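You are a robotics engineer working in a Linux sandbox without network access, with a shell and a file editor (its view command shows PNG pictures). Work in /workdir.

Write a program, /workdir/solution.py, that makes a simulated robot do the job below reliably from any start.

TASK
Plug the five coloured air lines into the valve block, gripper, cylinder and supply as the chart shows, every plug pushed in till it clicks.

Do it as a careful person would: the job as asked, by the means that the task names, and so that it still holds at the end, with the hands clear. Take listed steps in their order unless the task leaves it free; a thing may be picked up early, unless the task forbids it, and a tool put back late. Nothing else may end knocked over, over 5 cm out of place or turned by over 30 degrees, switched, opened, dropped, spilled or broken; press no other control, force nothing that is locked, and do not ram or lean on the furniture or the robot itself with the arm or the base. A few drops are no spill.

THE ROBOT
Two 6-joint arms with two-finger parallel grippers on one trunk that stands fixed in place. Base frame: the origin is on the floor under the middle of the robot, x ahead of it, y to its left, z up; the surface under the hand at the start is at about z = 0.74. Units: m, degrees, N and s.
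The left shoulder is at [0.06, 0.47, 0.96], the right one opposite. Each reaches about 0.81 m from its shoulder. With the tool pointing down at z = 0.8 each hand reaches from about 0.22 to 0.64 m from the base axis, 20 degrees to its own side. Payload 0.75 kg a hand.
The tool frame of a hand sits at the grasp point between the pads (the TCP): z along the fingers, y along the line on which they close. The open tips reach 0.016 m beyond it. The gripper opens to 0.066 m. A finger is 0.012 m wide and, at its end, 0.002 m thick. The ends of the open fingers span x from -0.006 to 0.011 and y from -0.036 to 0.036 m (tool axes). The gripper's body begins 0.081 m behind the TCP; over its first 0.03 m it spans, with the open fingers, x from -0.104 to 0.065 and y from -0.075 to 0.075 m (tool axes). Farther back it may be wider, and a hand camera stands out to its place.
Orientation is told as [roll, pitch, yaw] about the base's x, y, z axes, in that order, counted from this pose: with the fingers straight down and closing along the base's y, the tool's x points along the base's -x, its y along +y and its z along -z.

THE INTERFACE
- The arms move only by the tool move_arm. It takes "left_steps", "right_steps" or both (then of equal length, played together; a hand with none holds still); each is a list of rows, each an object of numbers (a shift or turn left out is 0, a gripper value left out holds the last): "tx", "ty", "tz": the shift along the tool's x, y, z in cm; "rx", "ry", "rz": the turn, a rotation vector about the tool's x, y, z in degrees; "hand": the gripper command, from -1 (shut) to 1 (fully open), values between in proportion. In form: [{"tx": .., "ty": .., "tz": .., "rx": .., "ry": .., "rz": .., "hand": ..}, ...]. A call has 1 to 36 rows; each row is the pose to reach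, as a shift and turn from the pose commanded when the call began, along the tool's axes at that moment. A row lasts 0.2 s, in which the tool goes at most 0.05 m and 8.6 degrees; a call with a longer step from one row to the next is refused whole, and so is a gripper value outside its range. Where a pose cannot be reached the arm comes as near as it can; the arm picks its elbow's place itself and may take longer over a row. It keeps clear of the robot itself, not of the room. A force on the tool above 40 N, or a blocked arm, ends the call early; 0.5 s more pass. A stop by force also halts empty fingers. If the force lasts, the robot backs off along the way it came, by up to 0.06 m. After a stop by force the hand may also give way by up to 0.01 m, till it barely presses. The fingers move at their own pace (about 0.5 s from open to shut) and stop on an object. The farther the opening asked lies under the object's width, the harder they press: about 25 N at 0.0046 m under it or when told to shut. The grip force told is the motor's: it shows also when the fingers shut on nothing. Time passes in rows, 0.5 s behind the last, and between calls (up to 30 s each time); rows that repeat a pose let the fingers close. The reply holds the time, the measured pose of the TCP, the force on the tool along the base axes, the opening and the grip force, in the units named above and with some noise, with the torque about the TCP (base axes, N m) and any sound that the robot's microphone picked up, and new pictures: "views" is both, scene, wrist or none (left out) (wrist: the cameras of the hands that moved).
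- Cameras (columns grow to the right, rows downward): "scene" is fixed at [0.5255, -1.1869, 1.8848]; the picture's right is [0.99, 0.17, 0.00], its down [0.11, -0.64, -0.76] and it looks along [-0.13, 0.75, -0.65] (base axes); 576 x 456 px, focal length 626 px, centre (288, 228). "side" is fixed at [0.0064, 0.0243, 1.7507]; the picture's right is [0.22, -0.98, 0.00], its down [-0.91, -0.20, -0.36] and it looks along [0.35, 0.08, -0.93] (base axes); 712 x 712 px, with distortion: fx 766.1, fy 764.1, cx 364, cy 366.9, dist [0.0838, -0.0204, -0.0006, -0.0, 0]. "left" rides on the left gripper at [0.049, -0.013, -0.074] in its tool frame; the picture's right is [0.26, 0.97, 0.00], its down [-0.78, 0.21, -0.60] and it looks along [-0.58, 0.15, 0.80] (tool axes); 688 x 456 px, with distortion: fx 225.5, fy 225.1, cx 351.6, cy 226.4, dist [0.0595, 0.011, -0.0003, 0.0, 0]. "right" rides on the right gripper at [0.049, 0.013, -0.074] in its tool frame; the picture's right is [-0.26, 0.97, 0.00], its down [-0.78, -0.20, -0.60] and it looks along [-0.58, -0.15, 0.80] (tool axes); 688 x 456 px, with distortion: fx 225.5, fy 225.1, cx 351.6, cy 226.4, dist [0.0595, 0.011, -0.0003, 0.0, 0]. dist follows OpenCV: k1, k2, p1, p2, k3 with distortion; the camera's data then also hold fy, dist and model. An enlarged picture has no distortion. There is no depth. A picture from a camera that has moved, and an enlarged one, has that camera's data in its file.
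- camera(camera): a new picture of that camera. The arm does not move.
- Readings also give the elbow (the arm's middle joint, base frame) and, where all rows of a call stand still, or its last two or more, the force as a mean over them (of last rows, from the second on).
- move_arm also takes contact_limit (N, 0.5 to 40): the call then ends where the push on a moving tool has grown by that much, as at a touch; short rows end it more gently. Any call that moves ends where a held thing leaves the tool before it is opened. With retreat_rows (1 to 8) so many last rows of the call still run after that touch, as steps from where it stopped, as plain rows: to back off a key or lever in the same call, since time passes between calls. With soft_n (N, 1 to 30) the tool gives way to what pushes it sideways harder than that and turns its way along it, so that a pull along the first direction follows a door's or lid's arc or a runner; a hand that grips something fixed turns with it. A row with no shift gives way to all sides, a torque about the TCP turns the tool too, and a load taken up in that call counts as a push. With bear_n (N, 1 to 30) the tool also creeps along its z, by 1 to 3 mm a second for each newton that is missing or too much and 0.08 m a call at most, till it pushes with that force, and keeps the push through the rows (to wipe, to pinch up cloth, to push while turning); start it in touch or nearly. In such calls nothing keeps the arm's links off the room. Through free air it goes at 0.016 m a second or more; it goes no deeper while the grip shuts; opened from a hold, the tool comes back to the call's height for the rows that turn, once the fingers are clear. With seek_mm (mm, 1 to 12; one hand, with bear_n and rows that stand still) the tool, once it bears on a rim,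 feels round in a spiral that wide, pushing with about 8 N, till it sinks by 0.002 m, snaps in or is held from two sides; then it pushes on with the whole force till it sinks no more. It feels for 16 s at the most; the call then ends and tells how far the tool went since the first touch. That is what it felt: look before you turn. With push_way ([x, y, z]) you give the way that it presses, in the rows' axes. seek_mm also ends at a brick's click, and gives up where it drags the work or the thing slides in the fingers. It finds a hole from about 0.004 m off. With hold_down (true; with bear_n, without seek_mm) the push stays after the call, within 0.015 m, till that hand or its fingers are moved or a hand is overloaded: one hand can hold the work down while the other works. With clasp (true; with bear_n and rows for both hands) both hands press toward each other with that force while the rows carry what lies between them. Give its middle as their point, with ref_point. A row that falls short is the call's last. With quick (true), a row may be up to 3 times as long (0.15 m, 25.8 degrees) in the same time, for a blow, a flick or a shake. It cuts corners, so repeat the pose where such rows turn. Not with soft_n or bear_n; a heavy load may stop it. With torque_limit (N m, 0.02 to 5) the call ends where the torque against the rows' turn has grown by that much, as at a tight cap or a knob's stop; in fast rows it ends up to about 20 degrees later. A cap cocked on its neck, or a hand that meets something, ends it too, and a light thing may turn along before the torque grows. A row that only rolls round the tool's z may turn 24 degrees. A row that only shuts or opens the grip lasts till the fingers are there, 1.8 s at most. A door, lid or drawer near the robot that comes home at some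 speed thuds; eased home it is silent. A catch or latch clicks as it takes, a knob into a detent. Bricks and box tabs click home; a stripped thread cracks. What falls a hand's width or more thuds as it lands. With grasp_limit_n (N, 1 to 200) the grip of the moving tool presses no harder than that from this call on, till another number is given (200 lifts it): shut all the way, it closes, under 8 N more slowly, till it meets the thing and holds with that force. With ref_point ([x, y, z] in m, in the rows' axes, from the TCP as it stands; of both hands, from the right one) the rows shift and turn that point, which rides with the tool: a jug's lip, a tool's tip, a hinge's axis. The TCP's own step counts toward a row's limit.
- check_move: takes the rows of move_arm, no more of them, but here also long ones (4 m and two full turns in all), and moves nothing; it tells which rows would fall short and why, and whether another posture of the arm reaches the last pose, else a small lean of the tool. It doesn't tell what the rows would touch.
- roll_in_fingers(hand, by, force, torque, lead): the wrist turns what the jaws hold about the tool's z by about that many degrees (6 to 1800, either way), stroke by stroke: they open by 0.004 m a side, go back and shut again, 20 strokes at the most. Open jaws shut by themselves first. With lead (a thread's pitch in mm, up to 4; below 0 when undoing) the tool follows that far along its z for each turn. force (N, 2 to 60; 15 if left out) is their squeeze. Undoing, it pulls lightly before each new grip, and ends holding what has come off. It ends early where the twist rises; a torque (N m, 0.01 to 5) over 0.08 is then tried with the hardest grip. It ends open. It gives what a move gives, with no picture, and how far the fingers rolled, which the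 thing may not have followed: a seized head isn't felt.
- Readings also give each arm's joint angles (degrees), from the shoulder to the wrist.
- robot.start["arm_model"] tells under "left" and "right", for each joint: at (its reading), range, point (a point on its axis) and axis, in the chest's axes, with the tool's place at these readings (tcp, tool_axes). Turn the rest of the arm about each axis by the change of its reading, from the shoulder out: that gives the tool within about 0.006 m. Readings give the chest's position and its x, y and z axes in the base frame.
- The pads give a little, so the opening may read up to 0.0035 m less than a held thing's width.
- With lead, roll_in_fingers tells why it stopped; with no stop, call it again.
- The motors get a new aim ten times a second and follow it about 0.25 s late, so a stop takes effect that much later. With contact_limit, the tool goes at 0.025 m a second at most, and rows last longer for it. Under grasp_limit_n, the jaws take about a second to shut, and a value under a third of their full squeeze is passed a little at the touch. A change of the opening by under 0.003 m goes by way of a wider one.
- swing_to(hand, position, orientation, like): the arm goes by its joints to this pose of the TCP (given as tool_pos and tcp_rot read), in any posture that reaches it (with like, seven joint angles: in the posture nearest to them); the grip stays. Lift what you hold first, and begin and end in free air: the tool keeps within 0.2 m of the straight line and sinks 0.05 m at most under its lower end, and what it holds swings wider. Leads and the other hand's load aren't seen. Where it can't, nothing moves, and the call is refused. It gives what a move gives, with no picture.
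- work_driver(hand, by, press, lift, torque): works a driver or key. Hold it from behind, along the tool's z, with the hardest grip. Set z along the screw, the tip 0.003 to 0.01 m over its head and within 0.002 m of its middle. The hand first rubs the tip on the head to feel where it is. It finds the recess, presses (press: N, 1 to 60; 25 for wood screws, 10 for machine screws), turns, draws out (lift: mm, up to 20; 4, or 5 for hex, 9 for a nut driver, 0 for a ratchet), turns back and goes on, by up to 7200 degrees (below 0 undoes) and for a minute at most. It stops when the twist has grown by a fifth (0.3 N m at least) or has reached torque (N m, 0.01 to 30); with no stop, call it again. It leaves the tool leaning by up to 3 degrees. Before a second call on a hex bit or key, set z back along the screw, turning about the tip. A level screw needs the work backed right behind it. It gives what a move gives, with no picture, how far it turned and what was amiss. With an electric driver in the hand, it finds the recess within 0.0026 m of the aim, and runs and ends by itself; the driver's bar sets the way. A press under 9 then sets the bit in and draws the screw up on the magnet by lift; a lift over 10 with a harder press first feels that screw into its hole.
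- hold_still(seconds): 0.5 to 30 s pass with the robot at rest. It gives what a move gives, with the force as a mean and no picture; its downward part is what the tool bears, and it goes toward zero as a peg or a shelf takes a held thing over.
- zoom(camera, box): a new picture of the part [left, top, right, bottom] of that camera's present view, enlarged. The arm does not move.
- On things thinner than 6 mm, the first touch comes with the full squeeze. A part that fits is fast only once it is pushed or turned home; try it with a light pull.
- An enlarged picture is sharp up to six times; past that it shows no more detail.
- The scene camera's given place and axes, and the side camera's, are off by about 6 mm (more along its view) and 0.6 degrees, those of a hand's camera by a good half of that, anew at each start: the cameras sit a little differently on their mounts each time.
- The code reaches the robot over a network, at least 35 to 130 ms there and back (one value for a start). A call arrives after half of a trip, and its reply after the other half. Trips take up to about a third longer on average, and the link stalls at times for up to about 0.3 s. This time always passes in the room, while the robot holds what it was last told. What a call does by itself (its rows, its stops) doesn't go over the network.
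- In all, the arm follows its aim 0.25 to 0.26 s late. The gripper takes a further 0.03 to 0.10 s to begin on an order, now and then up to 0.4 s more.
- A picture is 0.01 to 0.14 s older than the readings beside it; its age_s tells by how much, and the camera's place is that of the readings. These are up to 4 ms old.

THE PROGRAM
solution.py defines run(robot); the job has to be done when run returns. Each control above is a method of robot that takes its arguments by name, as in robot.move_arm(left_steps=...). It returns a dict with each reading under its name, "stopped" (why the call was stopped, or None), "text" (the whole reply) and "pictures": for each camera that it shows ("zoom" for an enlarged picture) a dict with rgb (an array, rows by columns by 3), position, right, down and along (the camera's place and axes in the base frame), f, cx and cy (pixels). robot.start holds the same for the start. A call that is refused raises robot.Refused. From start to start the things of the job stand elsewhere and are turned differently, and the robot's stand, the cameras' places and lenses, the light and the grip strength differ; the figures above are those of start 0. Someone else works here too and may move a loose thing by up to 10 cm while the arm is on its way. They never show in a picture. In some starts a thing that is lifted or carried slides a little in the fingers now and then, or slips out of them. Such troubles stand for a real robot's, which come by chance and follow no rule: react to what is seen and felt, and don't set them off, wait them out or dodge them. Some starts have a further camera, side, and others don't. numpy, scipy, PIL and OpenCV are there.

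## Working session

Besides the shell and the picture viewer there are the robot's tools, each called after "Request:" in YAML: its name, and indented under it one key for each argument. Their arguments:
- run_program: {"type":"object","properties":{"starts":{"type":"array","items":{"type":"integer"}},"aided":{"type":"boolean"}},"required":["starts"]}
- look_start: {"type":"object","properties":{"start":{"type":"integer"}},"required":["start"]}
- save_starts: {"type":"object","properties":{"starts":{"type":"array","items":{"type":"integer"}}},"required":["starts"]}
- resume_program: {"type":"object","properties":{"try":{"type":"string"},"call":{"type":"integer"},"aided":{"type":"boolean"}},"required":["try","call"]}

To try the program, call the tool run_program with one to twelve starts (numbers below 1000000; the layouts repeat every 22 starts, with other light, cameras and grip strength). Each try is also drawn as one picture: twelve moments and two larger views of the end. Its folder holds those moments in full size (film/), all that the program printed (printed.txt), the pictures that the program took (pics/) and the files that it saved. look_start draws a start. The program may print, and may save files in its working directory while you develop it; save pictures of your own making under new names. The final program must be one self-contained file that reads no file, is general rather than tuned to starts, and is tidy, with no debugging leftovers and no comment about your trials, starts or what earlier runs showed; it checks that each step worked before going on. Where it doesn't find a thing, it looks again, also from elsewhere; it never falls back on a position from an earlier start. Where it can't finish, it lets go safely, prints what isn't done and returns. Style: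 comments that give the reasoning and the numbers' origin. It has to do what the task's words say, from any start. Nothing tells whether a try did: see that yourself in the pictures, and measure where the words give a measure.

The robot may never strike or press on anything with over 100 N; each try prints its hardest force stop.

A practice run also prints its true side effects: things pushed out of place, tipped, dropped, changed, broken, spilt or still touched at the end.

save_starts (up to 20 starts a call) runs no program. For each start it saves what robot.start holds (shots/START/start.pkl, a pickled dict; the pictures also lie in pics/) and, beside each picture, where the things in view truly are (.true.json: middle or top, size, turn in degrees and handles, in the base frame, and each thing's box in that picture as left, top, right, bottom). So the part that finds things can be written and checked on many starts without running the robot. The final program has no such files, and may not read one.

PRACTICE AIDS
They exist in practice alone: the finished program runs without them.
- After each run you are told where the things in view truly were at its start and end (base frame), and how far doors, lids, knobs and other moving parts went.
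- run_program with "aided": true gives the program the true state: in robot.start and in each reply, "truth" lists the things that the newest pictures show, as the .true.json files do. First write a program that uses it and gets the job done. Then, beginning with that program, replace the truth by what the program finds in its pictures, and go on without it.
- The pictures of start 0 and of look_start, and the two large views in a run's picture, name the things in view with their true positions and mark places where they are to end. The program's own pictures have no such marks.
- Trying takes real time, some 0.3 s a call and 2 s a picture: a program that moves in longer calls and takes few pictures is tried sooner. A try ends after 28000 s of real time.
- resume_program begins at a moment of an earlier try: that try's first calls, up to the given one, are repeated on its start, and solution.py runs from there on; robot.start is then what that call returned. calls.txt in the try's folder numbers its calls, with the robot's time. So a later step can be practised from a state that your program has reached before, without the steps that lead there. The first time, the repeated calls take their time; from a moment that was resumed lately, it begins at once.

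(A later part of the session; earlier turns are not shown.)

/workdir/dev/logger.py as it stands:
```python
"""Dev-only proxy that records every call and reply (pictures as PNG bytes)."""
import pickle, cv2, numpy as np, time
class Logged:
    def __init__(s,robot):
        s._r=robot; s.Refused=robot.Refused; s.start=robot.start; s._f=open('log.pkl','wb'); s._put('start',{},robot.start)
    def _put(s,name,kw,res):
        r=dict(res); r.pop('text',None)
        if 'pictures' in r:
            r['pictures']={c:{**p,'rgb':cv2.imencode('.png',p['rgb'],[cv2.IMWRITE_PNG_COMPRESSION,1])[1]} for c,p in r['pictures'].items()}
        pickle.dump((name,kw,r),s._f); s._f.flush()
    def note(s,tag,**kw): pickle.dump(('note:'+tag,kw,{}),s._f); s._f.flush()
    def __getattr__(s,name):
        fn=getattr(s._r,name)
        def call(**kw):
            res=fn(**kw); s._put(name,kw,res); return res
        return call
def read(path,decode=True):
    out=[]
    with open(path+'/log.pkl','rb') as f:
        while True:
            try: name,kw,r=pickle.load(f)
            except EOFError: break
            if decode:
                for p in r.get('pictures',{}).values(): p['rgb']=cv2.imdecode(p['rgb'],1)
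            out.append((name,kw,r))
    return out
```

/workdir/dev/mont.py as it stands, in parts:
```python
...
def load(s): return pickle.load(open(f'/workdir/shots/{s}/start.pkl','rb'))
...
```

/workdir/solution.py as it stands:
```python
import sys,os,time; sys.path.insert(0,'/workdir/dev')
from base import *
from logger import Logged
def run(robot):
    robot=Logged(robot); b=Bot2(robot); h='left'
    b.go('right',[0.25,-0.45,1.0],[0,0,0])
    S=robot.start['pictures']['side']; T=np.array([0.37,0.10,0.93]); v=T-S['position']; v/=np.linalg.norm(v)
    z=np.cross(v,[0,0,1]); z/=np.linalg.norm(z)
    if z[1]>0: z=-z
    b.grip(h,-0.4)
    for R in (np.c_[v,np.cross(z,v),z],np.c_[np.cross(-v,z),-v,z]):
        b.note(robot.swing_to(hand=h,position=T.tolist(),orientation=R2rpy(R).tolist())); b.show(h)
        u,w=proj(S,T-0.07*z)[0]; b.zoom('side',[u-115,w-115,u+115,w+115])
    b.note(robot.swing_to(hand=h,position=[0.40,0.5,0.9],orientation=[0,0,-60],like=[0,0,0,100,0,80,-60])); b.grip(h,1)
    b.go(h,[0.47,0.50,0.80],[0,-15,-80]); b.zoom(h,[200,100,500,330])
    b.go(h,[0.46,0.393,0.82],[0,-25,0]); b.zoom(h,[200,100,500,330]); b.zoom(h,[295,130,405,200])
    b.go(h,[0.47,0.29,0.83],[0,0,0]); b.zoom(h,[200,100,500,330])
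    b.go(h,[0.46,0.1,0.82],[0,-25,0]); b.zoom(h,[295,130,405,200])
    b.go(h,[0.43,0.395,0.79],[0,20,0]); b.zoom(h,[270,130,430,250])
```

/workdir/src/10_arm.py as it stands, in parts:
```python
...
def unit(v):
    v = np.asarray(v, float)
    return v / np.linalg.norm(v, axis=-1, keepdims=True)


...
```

```bash
cd /workdir && cat runs/009_start1/solution.py && cat dev/base.py && cat dev/mo.py dev/mont.py
```

```text
import sys,os,time; sys.path.insert(0,'/workdir/dev')
for f in ('00_head','10_arm'): exec(open(f'/workdir/src/{f}.py').read())
from logger import Logged
from base import rpy2R
D=np.radians([0.2,0.5,0.5,0.45,0.5,0.3])
class Arm:
    def __init__(s,robot,h):
        s.r=robot;s.h=h;s.c=Chain(robot.start['arm_model'][h],np.array(robot.start['chest position'])); s.read(robot.start); s.cmd=s.q.copy()
    def read(s,r): s.q=s.c.inverse(np.array(r[s.h+'_tool_pos']),rpy2R(r[s.h+'_tcp_rot']))
    def go(s,p,R,hand=None,**kw):
        assert s.c.stretch(p,R)<0.985,(p,s.c.stretch(p,R))
        q1=s.c.inverse(np.array(p),R); q0=s.q; p0,_=s.c.forward(q0); pc,Rc=s.c.forward(s.cmd)
        lag=s.cmd-s.q; lag1=np.where(abs(q1-q0)>np.radians(0.04),D*np.sign(q1-q0),lag)
        n=1
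        while True:
            P=[s.c.forward(q0+(q1-q0)*i/n+(lag1 if i else lag)) for i in range(n+1)]
            if all(np.linalg.norm(a[0]-b[0])<0.045 and np.linalg.norm(turn_vector(a[1].T@b[1]))<np.radians(8) for a,b in zip(P,P[1:])): break
            n+=1
        rows=[dict(zip(['tx','ty','tz','rx','ry','rz'],map(float,[*(100*Rc.T@(a-pc)),*np.degrees(turn_vector(Rc.T@b))]))) for a,b in P[1:]]
        if hand is not None:
            for r in rows: r['hand']=hand
        r=s.r.move_arm(**{s.h+'_steps':rows},**kw); s.read(r); s.cmd=q1+lag1
        s.r.note('move',h=s.h,q0=q0,q1=q1,q=s.q,cmd=s.cmd); return r
def run(robot):
    robot=Logged(robot); A={h:Arm(robot,h) for h in('left','right')}; d=math.radians; rng=np.random.default_rng(0)
    for h,m in(('left',1),('right',-1)): A[h].go([0.25,0.5*m,1.05],attitude(0,0))
    for h,m in(('left',1),('right',-1)):
        a=A[h]
        for p,t in(([0.31,0.22*m,1.03],-5),([0.32,0.22*m,1.04],22)):
            a.go(p,attitude(-m*d(15),d(t))); robot.zoom(camera=h,box=[115,0,575,215])
        robot.zoom(camera=h,box=[250,130,460,240])
        for p,y,t,l in(([0.45,0.25*m,0.93],-15,20,0),([0.47,0.05*m,0.90],0,30,-20),([0.42,0.12*m,0.92],-30,0,0),([0.40,0.1*m,0.92],30,30,10),([0.3,0.05*m,0.9],-30,40,0)):
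            a.go(p,attitude(m*d(y),d(t),m*d(l))); robot.zoom(camera=h,box=[115,0,575,215])
        p=np.array([0.45,0.05*m,0.88]); R=attitude(0,d(25),-m*d(15))
        for i in range(8):
            a.go(p+rng.normal(size=3)*[0.003,0.003,0.003],R)
        p=np.array([0.35,0.3*m,0.88]); R=attitude(m*d(90),d(20))
        a.go(p,R,hand=-0.2);a.go(p,R);a.go(p,R); robot.zoom(camera=h,box=[290,130,410,230])
        for i in range(8):
            a.go(p+rng.normal(size=3)*[0.003,0.003,0.003],R)
        a.go([0.25,0.5*m,1.05],attitude(0,0))
import numpy as np, cv2, pickle, math
from scipy.spatial.transform import Rotation as Rot
R0=np.diag([-1.,1.,-1.])
def rpy2R(r): return Rot.from_euler('xyz',r,degrees=True).as_matrix()@R0
def R2rpy(R): return Rot.from_matrix(R@R0).as_euler('xyz',degrees=True)
class Bot:
    def __init__(s,robot):
        s.r=robot; s.last=robot.start; s.log=[]
    def pose(s,h): return np.array(s.last[h+'_tool_pos']),rpy2R(s.last[h+'_tcp_rot'])
    def note(s,res,tag=''):
        if h:=[k for k in res if k.endswith('tool_pos')]: s.last=res
        s.log.append((tag,res)); return res
    def show(s,h,tag=''):
        l=s.last; print(tag,h,'t',l['time_s'],l[h+'_tool_pos'],l[h+'_tcp_rot'],'F',l[h+'_ft_force'],'w',l[h+'_width'],l[h+'_finger_force'],'stop',l['stopped'],{k:v for k,v in l.items() if 'sound' in k})
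    def rows(s,h,p,R,step=0.04,ang=8,hand=None,n=None):
        p0,Rc=s.pose(h); d=Rc.T@(np.array(p)-p0); rv=Rot.from_matrix(Rc.T@R).as_rotvec(degrees=True)
        n=n or max(1,math.ceil(np.linalg.norm(d)/step),math.ceil(np.linalg.norm(rv)/ang))
        out=[]
        for i in range(1,n+1):
            a=i/n; r=dict(zip(['tx','ty','tz','rx','ry','rz'],map(float,[*(d*100*a),*(rv*a)])))
            if hand is not None: r['hand']=hand
            out.append(r)
        return out
    def go(s,h,p,rpy,hand=None,step=0.04,**kw):
        return s.note(s.r.move_arm(**{h+'_steps':s.rows(h,p,rpy2R(rpy),hand=hand,step=step)},**kw),'go')
    def rel(s,h,d,n=1,hand=None,**kw):
        p,R=s.pose(h)
        return s.note(s.r.move_arm(**{h+'_steps':s.rows(h,p+np.array(d),R,hand=hand,n=n)},**kw),'rel')
    def cam(s,c): return s.note(s.r.camera(camera=c),'cam '+c)['pictures'][c]
    def zoom(s,c,box): return s.note(s.r.zoom(camera=c,box=[int(b) for b in box]),'zoom '+c)['pictures']['zoom']
    def save(s): pickle.dump(s.log,open('log.pkl','wb'))
def proj(pic,P):
    P=np.atleast_2d(P)-pic['position']; x=P@pic['right']; y=P@pic['down']; z=P@pic['along']; x=x/z;y=y/z
    if pic.get('dist') is not None:
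        k1,k2,p1,p2,k3=pic['dist']; r=x*x+y*y; g=1+k1*r+k2*r*r+k3*r**3
        x,y=x*g+2*p1*x*y+p2*(r+2*x*x),y*g+p1*(r+2*y*y)+2*p2*x*y
    return np.c_[pic['cx']+pic['f']*x,pic['cy']+pic.get('fy',pic['f'])*y]
def pert(pic,x):
    q=dict(pic); R=Rot.from_rotvec(x[3:]).as_matrix(); q['position']=pic['position']+x[:3]
    for k in('right','down','along'): q[k]=R@pic[k]
    return q
def ray(pic,uv):
    K=np.array([[pic['f'],0,pic['cx']],[0,pic.get('fy',pic['f']),pic['cy']],[0,0,1]])
    n=cv2.undistortPoints(np.array(uv,float).reshape(-1,1,2),K,pic.get('dist',None)).reshape(-1,2)
    d=n[:,:1]*pic['right']+n[:,1:]*pic['down']+pic['along']; return d/np.linalg.norm(d,axis=1)[:,None]
def onplane(pic,uv,z):
    d=ray(pic,uv); return pic['position']+d*((z-pic['position'][2])/d[:,2:])
def tri(pics,uvs):
    A=np.zeros((3,3));b=np.zeros(3)
    for p,u in zip(pics,uvs):
        d=ray(p,u)[0]; M=np.eye(3)-np.outer(d,d); A+=M; b+=M@p['position']
    return np.linalg.solve(A,b)
def Rt(yaw,tilt,roll=0):
    return Rot.from_euler('ZXY',[yaw,roll,-tilt],degrees=True).as_matrix()@R0
class Bot2(Bot):
    E={'left':Rot.from_rotvec([-2.5,1,0.3],degrees=True).as_matrix(),'right':np.eye(3)}
    def __init__(s,robot):
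        super().__init__(robot); s.f=open('out.txt','w')
    def p(s,*a): print(*a,file=s.f,flush=True)
    def show(s,h,tag=''):
        l=s.last; s.p(tag,h,'t',l['time_s'],l[h+'_tool_pos'],l[h+'_tcp_rot'],'F',l[h+'_ft_force'],'w',l[h+'_width'],l[h+'_finger_force'],'stop',l['stopped'],{k:v for k,v in l.items() if not k.startswith(('left_','right_','chest','text','time','stopped','pictures','truth','left j','right j','arm_model'))})
    def to(s,h,p,R,hand=None,step=0.04,**kw):
        return s.note(s.r.move_arm(**{h+'_steps':s.rows(h,p,s.E[h].T@R,hand=hand,step=step)},**kw),'go')
    def grip(s,h,v,n=3,**kw): return s.note(s.r.move_arm(**{h+'_steps':[{'hand':v}]*n},**kw),'grip')
    def plug(s,name,near):
        T=[t for tag,r in s.log if 'truth' in r for t in r['truth'] if t['name']==name+' hose plug']
        T=[t for t in T[-2:]]
        return min(T,key=lambda t:np.linalg.norm(np.array(t['centre'])-near))
import sys,cv2,numpy as np
# mo.py out cols width files...
out,cols,w=sys.argv[1],int(sys.argv[2]),int(sys.argv[3]); ims=[]
for f in sys.argv[4:]:
    im=cv2.imread(f); im=cv2.resize(im,(w,round(im.shape[0]*w/im.shape[1])),interpolation=cv2.INTER_AREA if w<im.shape[1] else cv2.INTER_CUBIC)
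    cv2.putText(im,f.split('/')[-1][:-4],(4,16),0,0.55,(255,0,255),2); ims.append(im)
rows=[]
for i in range(0,len(ims),cols):
    r=ims[i:i+cols]; h=max(x.shape[0] for x in r)
    r=[cv2.copyMakeBorder(x,0,h-x.shape[0],0,0,cv2.BORDER_CONSTANT) for x in r]
    r+= [np.zeros((h,w,3),np.uint8)]*(cols-len(r)); rows.append(np.hstack(r))
cv2.imwrite(out,np.vstack(rows))
import pickle,numpy as np,cv2,sys
def load(s): return pickle.load(open(f'/workdir/shots/{s}/start.pkl','rb'))
if __name__=='__main__':
  for g in range(0,24,6):
    ims=[]
    for s in range(g,g+6):
        d=load(s); p=d['pictures']
        im=p['side']['rgb'].copy() if 'side' in p else np.zeros((712,712,3),np.uint8)
        print(s,list(p),im.shape,np.round(p['side']['position'],2),p['side']['f'],np.round(p['scene']['position'],2), d['chest position'])
        im=cv2.resize(im,(660,660))
        cv2.putText(im,str(s),(10,40),0,1.2,(255,0,0),2)
        ims.append(im)
    cv2.imwrite(f'/workdir/v/side{g}.png',np.vstack([np.hstack(ims[:3]),np.hstack(ims[3:])])[...,::-1])
```

View /workdir/start0/pics/000_side.png

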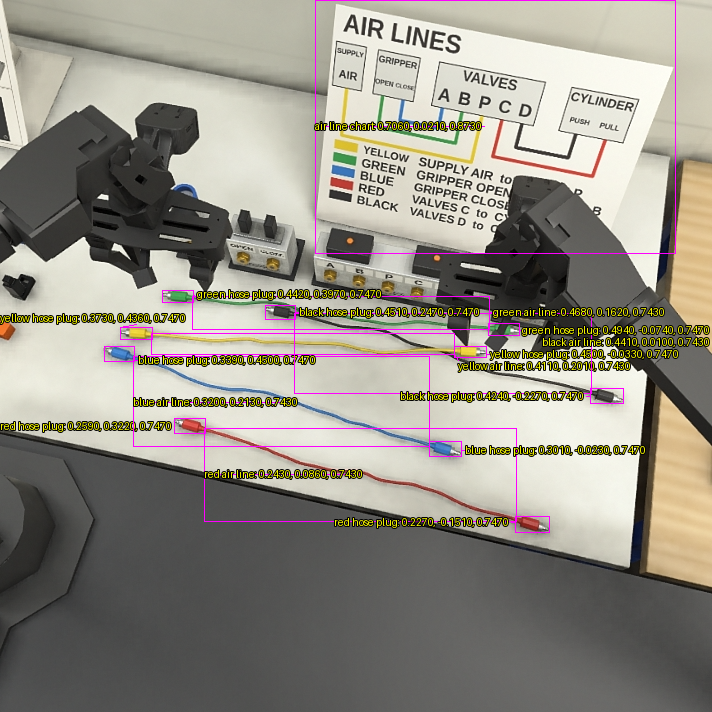

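View /workdir/start0/pics/000_scene.png

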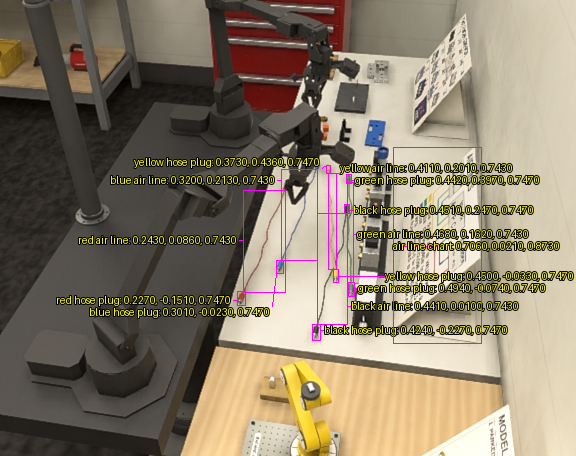

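```bash
cd /workdir && ls runs/009_start1 runs/009_start1/pics runs/003_start0/pics runs/010_start0/pics runs/008_start0/pics && cat > /tmp/a.py <<'E'
import sys; sys.path.insert(0,'/workdir/dev')
from logger import read
L=read('/workdir/runs/009_start1')
print(L[0][2].keys())
for t in L[0][2]['truth']: print(t)
Z=[(kw,r) for n,kw,r in L if n=='zoom']
print(Z[0][1].keys()); print({k:v for k,v in Z[0][1]['pictures']['zoom'].items() if k!='rgb'})
print({k:v for k,v in L[0][2]['pictures']['left'].items() if k!='rgb'})
print(L[0][2]['arm_model'])
E
python /tmp/a.py
```

```text
runs/003_start0/pics:
000_left.json
000_left.png
000_right.json
000_right.png
000_scene.json
000_scene.png
000_side.json
000_side.png
004_side.json
004_side.png
005_zoom.json
005_zoom.png
006_zoom.json
006_zoom.png
007_zoom.json
007_zoom.png
008_zoom.json
008_zoom.png
010_left.json
010_left.png
011_zoom.json
011_zoom.png
014_left.json
014_left.png
015_zoom.json
015_zoom.png
017_left.json
017_left.png
018_zoom.json
018_zoom.png
019_scene.json
019_scene.png
020_zoom.json
020_zoom.png

runs/008_start0/pics:
029_zoom.json
029_zoom.png
033_zoom.json
033_zoom.png
038_zoom.json
038_zoom.png
042_zoom.json
042_zoom.png
047_zoom.json
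047_zoom.png
051_zoom.json
051_zoom.png
053_scene.json
053_scene.png
054_zoom.json
054_zoom.png

runs/009_start1:
calls.txt
film
film.png
log.pkl
pics
printed.txt
solution.py

runs/009_start1/pics:
000_left.json
000_left.png
000_right.json
000_right.png
000_scene.json
000_scene.png
000_side.json
000_side.png
005_zoom.json
005_zoom.png
007_zoom.json
007_zoom.png
008_zoom.json
008_zoom.png
011_zoom.json
011_zoom.png
013_zoom.json
013_zoom.png
015_zoom.json
015_zoom.png
018_zoom.json
018_zoom.png
020_zoom.json
020_zoom.png
034_zoom.json
034_zoom.png
047_zoom.json
047_zoom.png
049_zoom.json
049_zoom.png
050_zoom.json
050_zoom.png
053_zoom.json
053_zoom.png
055_zoom.json
055_zoom.png
057_zoom.json
057_zoom.png
060_zoom.json
060_zoom.png
062_zoom.json
062_zoom.png
076_zoom.json
076_zoom.png

runs/010_start0/pics:
000_left.json
000_left.png
000_right.json
000_right.png
000_scene.json
000_scene.png
000_side.json
000_side.png
005_zoom.json
005_zoom.png
007_zoom.json
007_zoom.png
012_zoom.json
012_zoom.png
015_zoom.json
015_zoom.png
016_zoom.json
016_zoom.png
018_zoom.json
018_zoom.png
020_zoom.json
020_zoom.png
023_zoom.json
023_zoom.png
dict_keys(['stopped', 'time_s', 'left_tool_pos', 'left_tcp_rot', 'left_ft_force', 'left_ft_torque', 'left_width', 'left_finger_force', 'left_joint angles', 'left_elbow', 'right_tool_pos', 'right_tcp_rot', 'right_ft_force', 'right_ft_torque', 'right_width', 'right_finger_force', 'right_joint angles', 'right_elbow', 'chest position', 'chest axes', 'truth', 'pictures', 'arm_model'])
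{'name': 'red air line', 'centre': [0.251, -0.168, 0.743], 'corners': [[0.236, -0.383, 0.747], [0.236, -0.383, 0.747], [0.266, 0.048, 0.747], [0.266, 0.048, 0.747]], 'top_z': 0.747}
{'name': 'red hose plug', 'centre': [0.267, 0.069, 0.747], 'size': [0.014, 0.014, 0.045], 'yaw': -13.0, 'tilt': 90, 'foot_top_z': [0.74, 0.754]}
{'name': 'red hose plug', 'centre': [0.235, -0.404, 0.747], 'size': [0.014, 0.014, 0.045], 'yaw': -12.0, 'tilt': 90, 'foot_top_z': [0.74, 0.754]}
{'name': 'blue air line', 'centre': [0.435, 0.01, 0.743], 'corners': [[0.391, 0.221, 0.747], [0.487, -0.2, 0.747], [0.487, -0.2, 0.747], [0.391, 0.221, 0.747]], 'top_z': 0.748}
{'name': 'blue hose plug', 'centre': [0.387, 0.242, 0.747], 'size': [0.014, 0.014, 0.045], 'yaw': 4.0, 'tilt': 90, 'foot_top_z': [0.74, 0.754]}
{'name': 'blue hose plug', 'centre': [0.495, -0.219, 0.747], 'size': [0.014, 0.014, 0.045], 'yaw': -67.0, 'tilt': 89, 'foot_top_z': [0.74, 0.754]}
{'name': 'yellow air line', 'centre': [0.333, -0.172, 0.743], 'corners': [[0.325, -0.388, 0.747], [0.325, -0.388, 0.747], [0.34, 0.044, 0.747], [0.34, 0.044, 0.747]], 'top_z': 0.747}
{'name': 'yellow hose plug', 'centre': [0.341, 0.065, 0.747], 'size': [0.014, 0.014, 0.045], 'yaw': -11.0, 'tilt': 90, 'foot_top_z': [0.74, 0.754]}
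{'name': 'yellow hose plug', 'centre': [0.324, -0.409, 0.747], 'size': [0.014, 0.014, 0.045], 'yaw': -10.0, 'tilt': 90, 'foot_top_z': [0.74, 0.754]}
{'name': 'black air line', 'centre': [0.475, -0.183, 0.743], 'corners': [[0.472, -0.399, 0.747], [0.472, -0.399, 0.747], [0.479, 0.033, 0.747], [0.479, 0.033, 0.747]], 'top_z': 0.747}
{'name': 'black hose plug', 'centre': [0.479, 0.054, 0.747], 'size': [0.014, 0.014, 0.045], 'yaw': -9.0, 'tilt': 90, 'foot_top_z': [0.74, 0.754]}
{'name': 'black hose plug', 'centre': [0.472, -0.42, 0.747], 'size': [0.014, 0.014, 0.045], 'yaw': -6.0, 'tilt': 90, 'foot_top_z': [0.74, 0.754]}
{'name': 'green air line', 'centre': [0.383, -0.085, 0.743], 'corners': [[0.382, 0.131, 0.747], [0.385, -0.301, 0.747], [0.385, -0.301, 0.747], [0.382, 0.131, 0.747]], 'top_z': 0.747}
{'name': 'green hose plug', 'centre': [0.382, 0.152, 0.747], 'size': [0.014, 0.014, 0.045], 'yaw': -8.0, 'tilt': 90, 'foot_top_z': [0.74, 0.754]}
{'name': 'green hose plug', 'centre': [0.385, -0.322, 0.747], 'size': [0.014, 0.014, 0.045], 'yaw': -7.0, 'tilt': 90, 'foot_top_z': [0.74, 0.754]}
{'name': 'finger tip', 'centre': [0.337, 0.415, 0.749], 'size': [0.02, 0.02, 0.018], 'yaw': -100.0, 'tilt': 0, 'foot_top_z': [0.74, 0.758]}
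dict_keys(['stopped', '1.59 times; it has an f, cx and cy of its own', 'truth', 'pictures'])
{'position': array([0.2672, 0.2176, 1.1086]), 'right': array([0.0015, 0.9999, 0.0101]), 'down': array([ 0.8516, -0.0065,  0.5241]), 'along': array([ 0.5242,  0.0079, -0.8516]), 'f': 358.9, 'cx': 352.7, 'cy': 404.3, 'age_s': 0.045}
{'position': array([0.2946, 0.0665, 1.0673]), 'right': array([-0.252 ,  0.9676,  0.0179]), 'down': array([0.7833, 0.1931, 0.5908]), 'along': array([ 0.5682,  0.1629, -0.8066]), 'f': 225.5, 'cx': 351.6, 'cy': 226.4, 'fy': 225.1, 'dist': array([ 0.0595,  0.011 , -0.0003,  0.    ,  0.    ]), 'model': 'radial', 'age_s': 0.036}
{'left': {'at': [53.94, 25.68, 0.01, 66.35, 0.0, 89.03, 53.59], 'range': [[-175.0, 175.0], [-104.0, 70.0], [0.0, 0.0], [2.0, 178.0], [-175.0, 175.0], [-105.0, 126.0], [-175.0, 175.0]], 'point': [[0.06, 0.47, -0.048], [0.06, 0.47, 0.0], [0.06, 0.47, 0.0], [0.1681, 0.3215, 0.2446], [0.2857, 0.16, 0.2375], [0.3446, 0.0792, 0.234], [0.3434, 0.0807, 0.1292]], 'axis': [[0.0, 0.0, -1.0], [0.8084, 0.5886, 0.0], [0.0, 0.0, 0.0], [0.8084, 0.5886, 0.0], [-0.5882, 0.8079, 0.0354], [0.8084, 0.5886, 0.0], [0.0109, -0.0149, 0.9998]], 'slides': [False, False, False, False, False, False, False], 'tcp': [0.3425, 0.0821, 0.0342], 'tool_axes': [[-0.9999, 0.0053, 0.0102], [0.0054, 0.9999, 0.0149], [-0.0101, 0.0149, -0.9998]]}, 'right': {'at': [30.8, 2.36, 0.0, 82.9, -0.03, 95.58, 30.62], 'range': [[-175.0, 175.0], [-104.0, 70.0], [0.0, 0.0], [2.0, 178.0], [-175.0, 175.0], [-105.0, 126.0], [-175.0, 175.0]], 'point': [[0.06, -0.47, -0.0481], [0.06, -0.47, 0.0], [0.06, -0.47, 0.0], [0.1217, -0.4332, 0.2973], [0.2929, -0.3311, 0.3138], [0.3785, -0.2801, 0.3221], [0.3772, -0.281, 0.2173]], 'axis': [[0.0, 0.0, 1.0], [-0.5121, 0.8589, 0.0], [0.0, 0.0, 0.0], [-0.5121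, 0.8589, 0.0], [0.856, 0.5103, 0.0826], [-0.512, 0.859, -0.0006], [-0.0124, -0.008, -0.9999]], 'slides': [False, False, False, False, False, False, False], 'tcp': [0.3761, -0.2817, 0.1224], 'tool_axes': [[-0.9999, -0.0023, 0.0116], [-0.0024, 1.0, -0.008], [-0.0116, -0.008, -0.9999]]}}
```

```bash
cd /workdir && python dev/mo.py v/a.png 3 640 runs/009_start1/pics/00{5,7,8}_zoom.png runs/009_start1/pics/01{1,3,5,8}_zoom.png runs/009_start1/pics/0{20,34,47,49,50}_zoom.png && python dev/mo.py v/b.png 3 640 runs/008_start0/pics/0{29,33,38,42,47,51,54}_zoom.png runs/003_start0/pics/0{11,15,18}_zoom.png runs/003_start0/pics/0{14,17}_left.png
```

```text
(no output)
```

View /workdir/v/a.png

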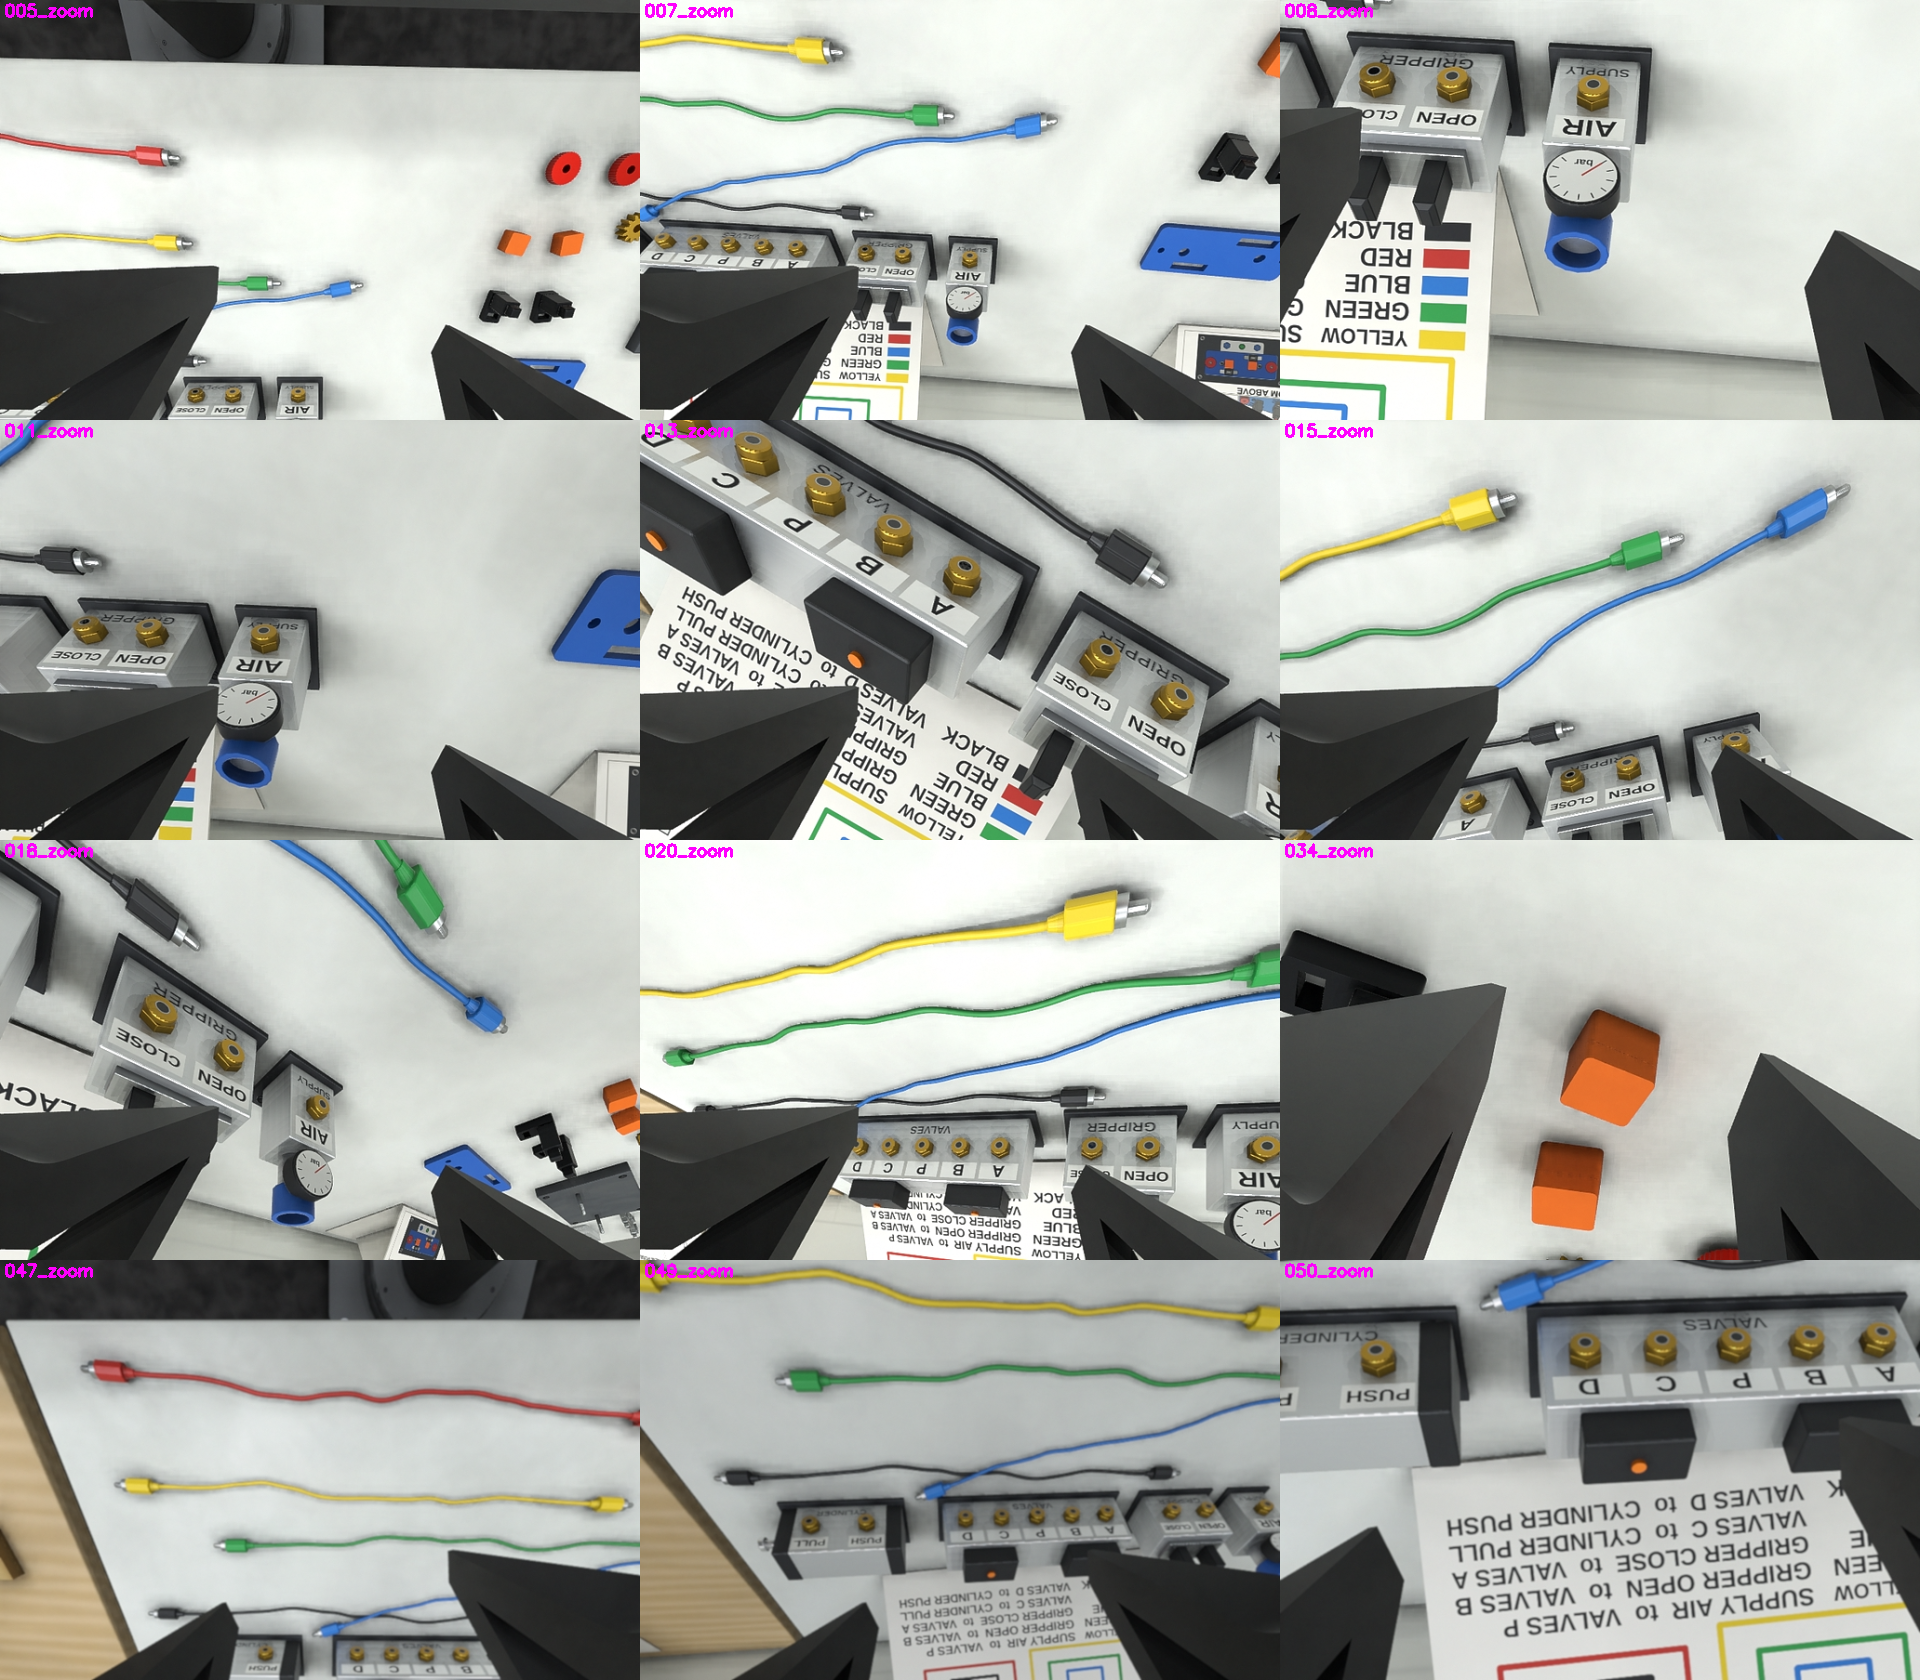

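View /workdir/v/b.png

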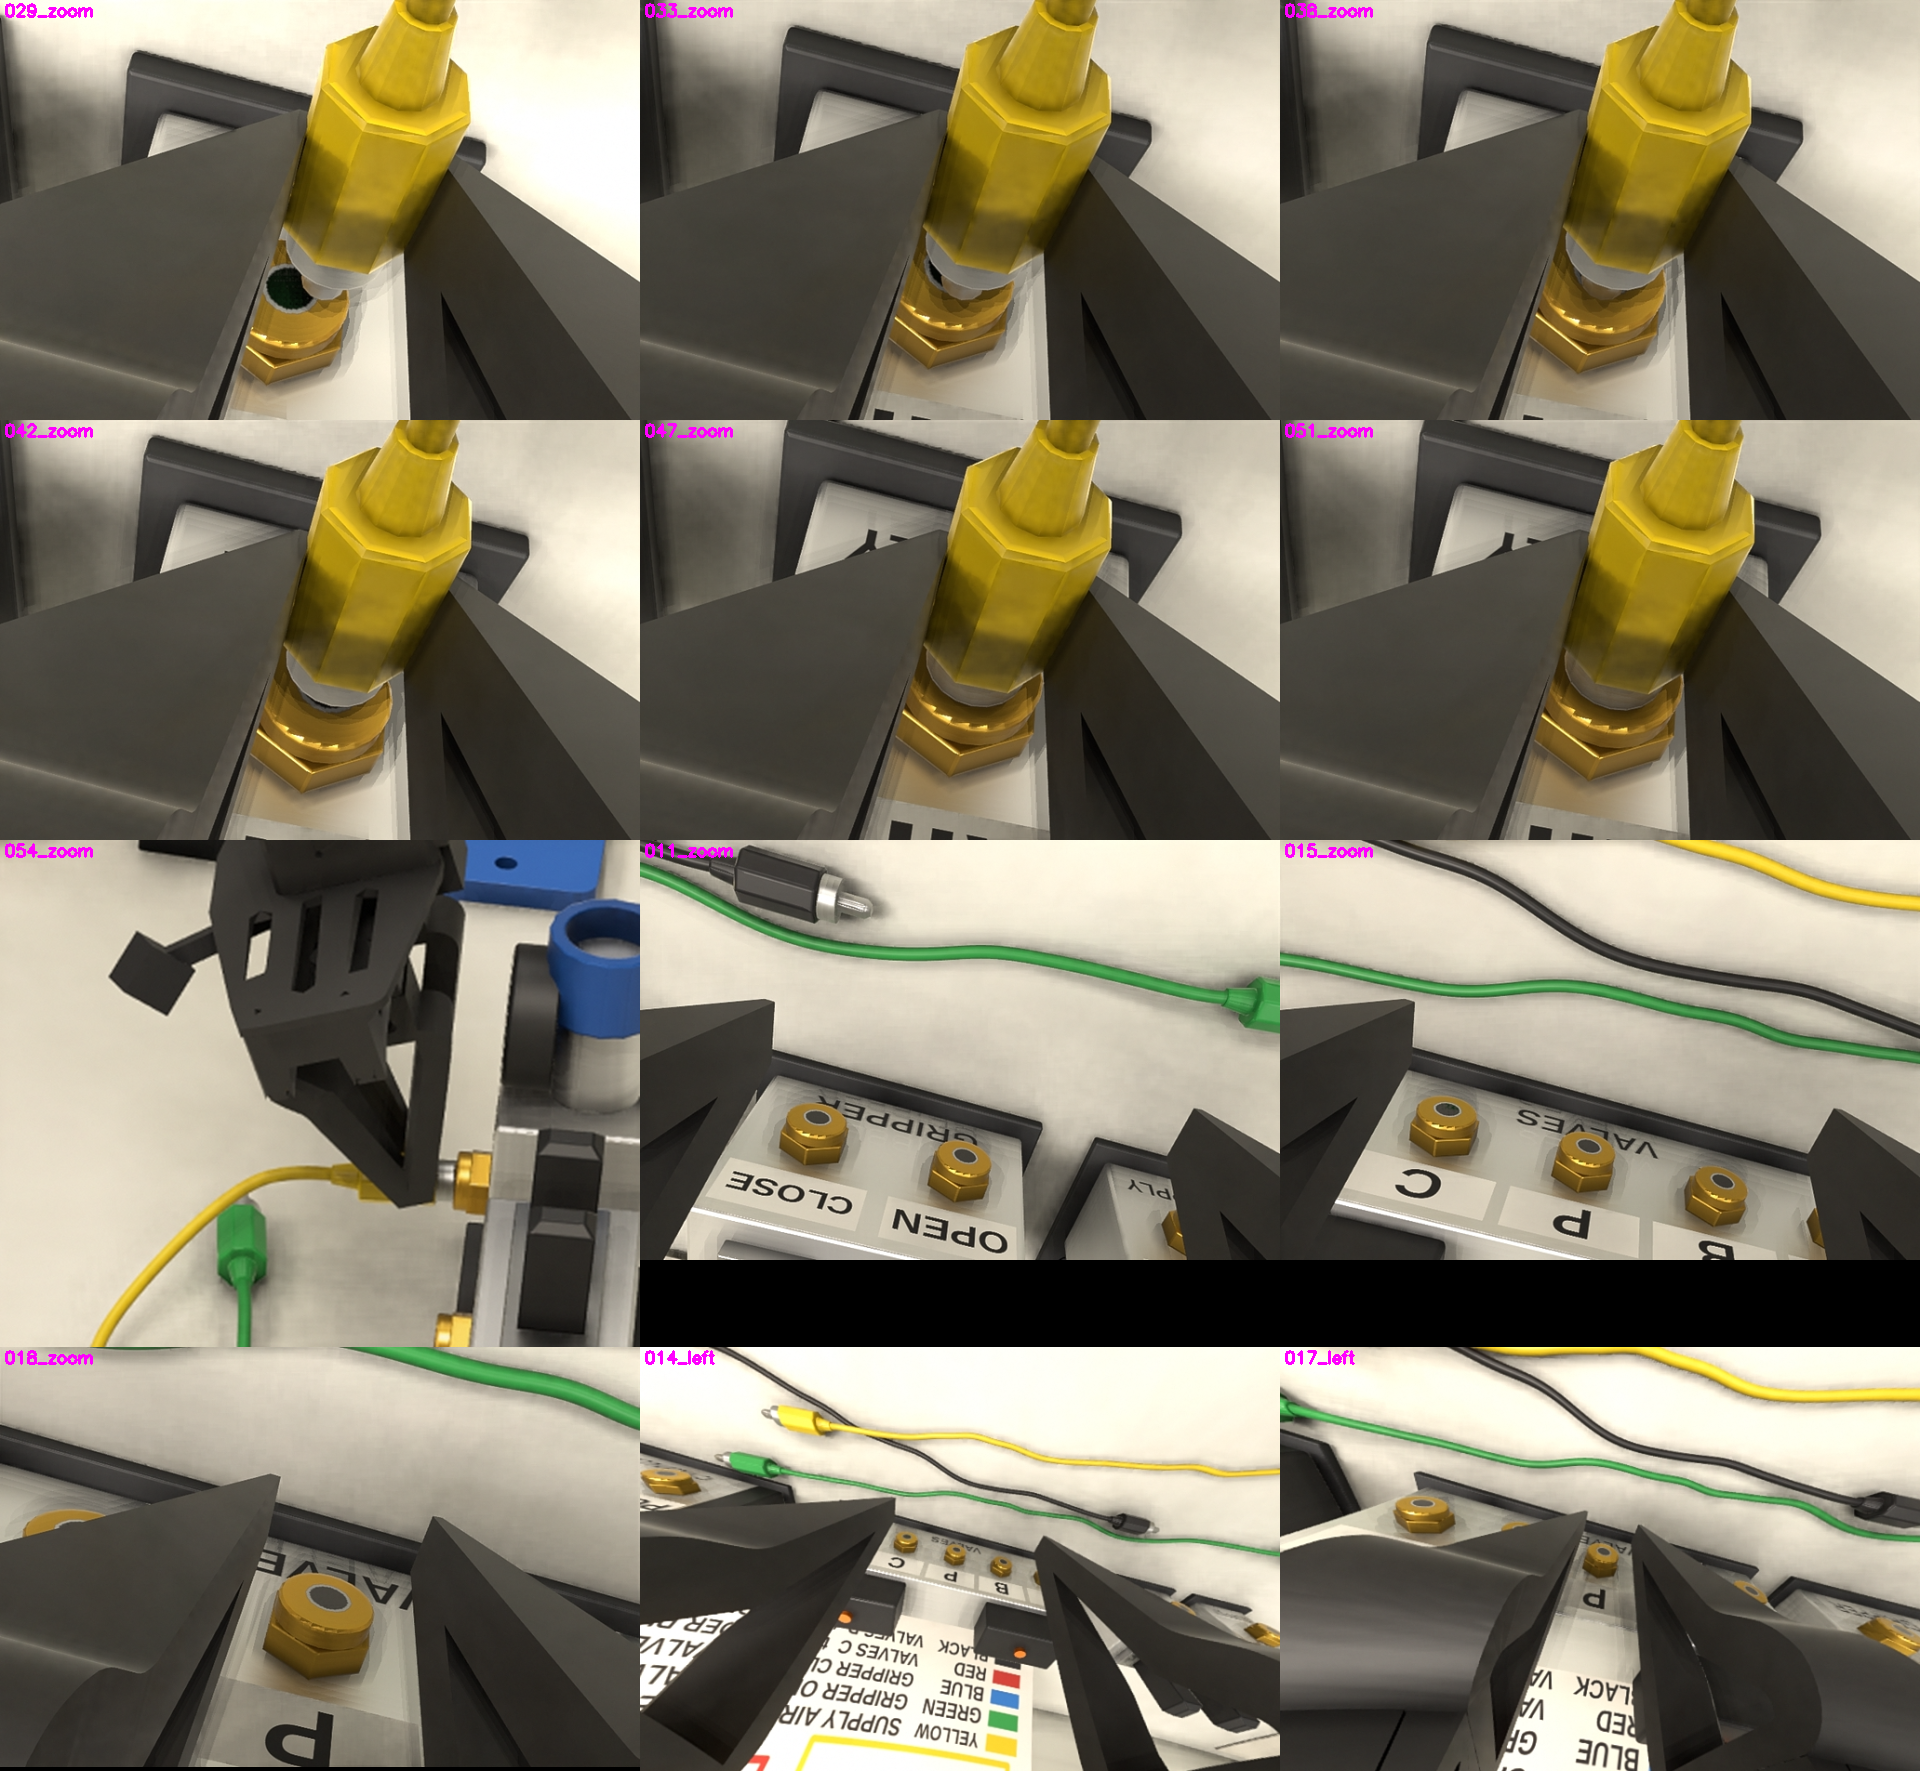

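```bash
cd /workdir && cat > /tmp/a.py <<'E'
import sys,json,glob; sys.path.insert(0,'/workdir/dev')
import numpy as np
for s in range(22):
    T={}
    for f in glob.glob(f'/workdir/shots/{s}/**/*.true.json',recursive=True):
        d=json.load(open(f)); d=d if isinstance(d,list) else d.get('things',d)
        for t in d:
            if 'centre' in t: T[(t['name'],tuple(t['centre']))]=t
    ch=[t for t in T.values() if 'air line chart' in t['name']][0]
    mx=ch['centre'][0]-0.2035
    out=[]
    for c in ('yellow','green','blue','red','black'):
        P=sorted([t for t in T.values() if t['name']==c+' hose plug'],key=lambda t:-t['centre'][1])
        out.append(c[:3]+' '+'/'.join(f"{(mx-t['centre'][0])*1000:.0f}" for t in P))
    print(s,f"mx {mx:.3f} cy {ch['centre'][1]:.3f}",' | '.join(out))
E
python /tmp/a.py
```

```text
0 mx 0.502 cy 0.021 yel 129/52 | gre 60/8 | blu 163/201 | red 243/275 | bla 51/78Traceback (most recent call last):
  File "/tmp/a.py", line 9, in <module>
    ch=[t for t in T.values() if 'air line chart' in t['name']][0]
       ~~~~~~~~~~~~~~~~~~~~~~~~~~~~~~~~~~~~~~~~~~~~~~~~~~~~~~~~^^^
IndexError: list index out of range
```

```bash
cd /workdir && cat > dev/lib.py <<'E'
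"""exec all src parts into this namespace"""
import glob,sys
sys.path.insert(0,'/workdir/dev')
for _f in sorted(glob.glob('/workdir/src/*.py')): exec(compile(open(_f).read(),_f,'exec'))
from logger import read
def save(name,im):
    cv2.imwrite('/workdir/v/'+name+'.png',np.clip(im,0,255).astype(np.uint8)[...,::-1] if im.ndim==3 else np.clip(im,0,255).astype(np.uint8))
def tile(ims,cols,w=None):
    ims=[np.clip(i,0,255).astype(np.uint8) for i in ims]; ims=[np.dstack([i]*3) if i.ndim==2 else i for i in ims]
    if w: ims=[cv2.resize(i,(w,round(i.shape[0]*w/i.shape[1])),interpolation=cv2.INTER_AREA if w<i.shape[1] else cv2.INTER_CUBIC) for i in ims]
    H=max(i.shape[0] for i in ims);W=max(i.shape[1] for i in ims)
    ims=[cv2.copyMakeBorder(i,0,H-i.shape[0],0,W-i.shape[1],cv2.BORDER_CONSTANT) for i in ims]
    ims+=[np.zeros((H,W,3),np.uint8)]*(-len(ims)%cols)
    return np.vstack([np.hstack(ims[i:i+cols]) for i in range(0,len(ims),cols)])
np.set_printoptions(precision=2,suppress=True,linewidth=170)
E
cat > src/20_view.py <<'E'

class View:
    """An enlarged picture (a plain pinhole), white-balanced, with the camera's place and axes."""

    def __init__(self, picture, place=None, axes=None):
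        rgb = picture["rgb"].astype(np.float32)
        top, low = rgb.max(2), rgb.min(2)
        grey = (top > 70) & (top < 250) & (low > 0.72 * top)    # table, steel and paper
        if grey.sum() > 500:
            cast = np.median(rgb[grey] / rgb[grey].mean(1, keepdims=True), 0)
            rgb = np.where(top[..., None] < 250, rgb / cast, np.minimum(rgb / np.minimum(cast, 1), 255))
        self.rgb = rgb.astype(np.float32)
        self.f, self.centre = picture["f"], np.array([picture["cx"], picture["cy"]])
        self.place, self.axes = (place, axes) if place is not None else camera_pose(picture)

    def project(self, points):
        local = (points - self.place) @ self.axes
        return self.centre + self.f * local[..., :2] / np.maximum(local[..., 2:], 1e-3)

    def rays(self, pixels):
        flat = (np.asarray(pixels, float) - self.centre) / self.f
        return unit(np.concatenate([flat, np.ones_like(flat[..., :1])], -1) @ self.axes.T)

    def on_level(self, pixels, z):
        rays = self.rays(pixels)
        return self.place + rays * (z - self.place[2]) / np.minimum(rays[..., 2:], -1e-3)

    def holds(self, pixels, margin=0):
        size = np.array(self.rgb.shape[1::-1]) - 1
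        return ((pixels >= margin) & (pixels <= size - margin)).all(-1)


def camera_pose(picture):
    u, _, vt = np.linalg.svd(np.column_stack([picture[k] for k in ("right", "down", "along")]))
    return np.array(picture["position"], float), u @ vt


def sample(image, pixels):
    """The picture's values at pixels of any shape; 0 outside it."""
    flat = np.asarray(pixels, np.float32).reshape(-1, 2)
    count = len(flat)
    flat = np.pad(flat, ((0, -count % 1024), (0, 0))).reshape(-1, 1024, 2)
    values = cv2.remap(image, flat, None, cv2.INTER_LINEAR).reshape(-1, *image.shape[2:])
    return values[:count].reshape(*np.shape(pixels)[:-1], *image.shape[2:])


def ramp(x, zero, one):
    return np.clip((x - zero) / (one - zero), 0, 1)


def hue_near(rgb, hue, width):
    """1 where the hue is within width of the given one, fading out over half as much again."""
    off = np.abs((cv2.cvtColor(rgb, cv2.COLOR_RGB2HSV)[..., 0] - hue + 180) % 360 - 180)
    return ramp(off, 1.5 * width, width)


def saturation(rgb):
    top = rgb.max(-1)
    return (top - rgb.min(-1)) / (top + 20)    # the 20 keeps the grain of dark parts colourless


def brass(rgb):
    return (hue_near(rgb, 42, 12) * ramp(saturation(rgb), 0.1, 0.7)).astype(np.float32)
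E
cat > dev/p1.py <<'E'
from lib import *
ims=[]
for s in (1,8,13,19):
    L=read(f'/workdir/runs/009_start{s}'); Z=[r['pictures']['zoom'] for n,kw,r in L if n=='zoom']
    for i in (1,10):
        v=View(Z[i]); ims+= [v.rgb,brass(v.rgb)*255]
save('a',tile(ims,4,480))
E
cd dev && python p1.py
```

```text
(no output)
```

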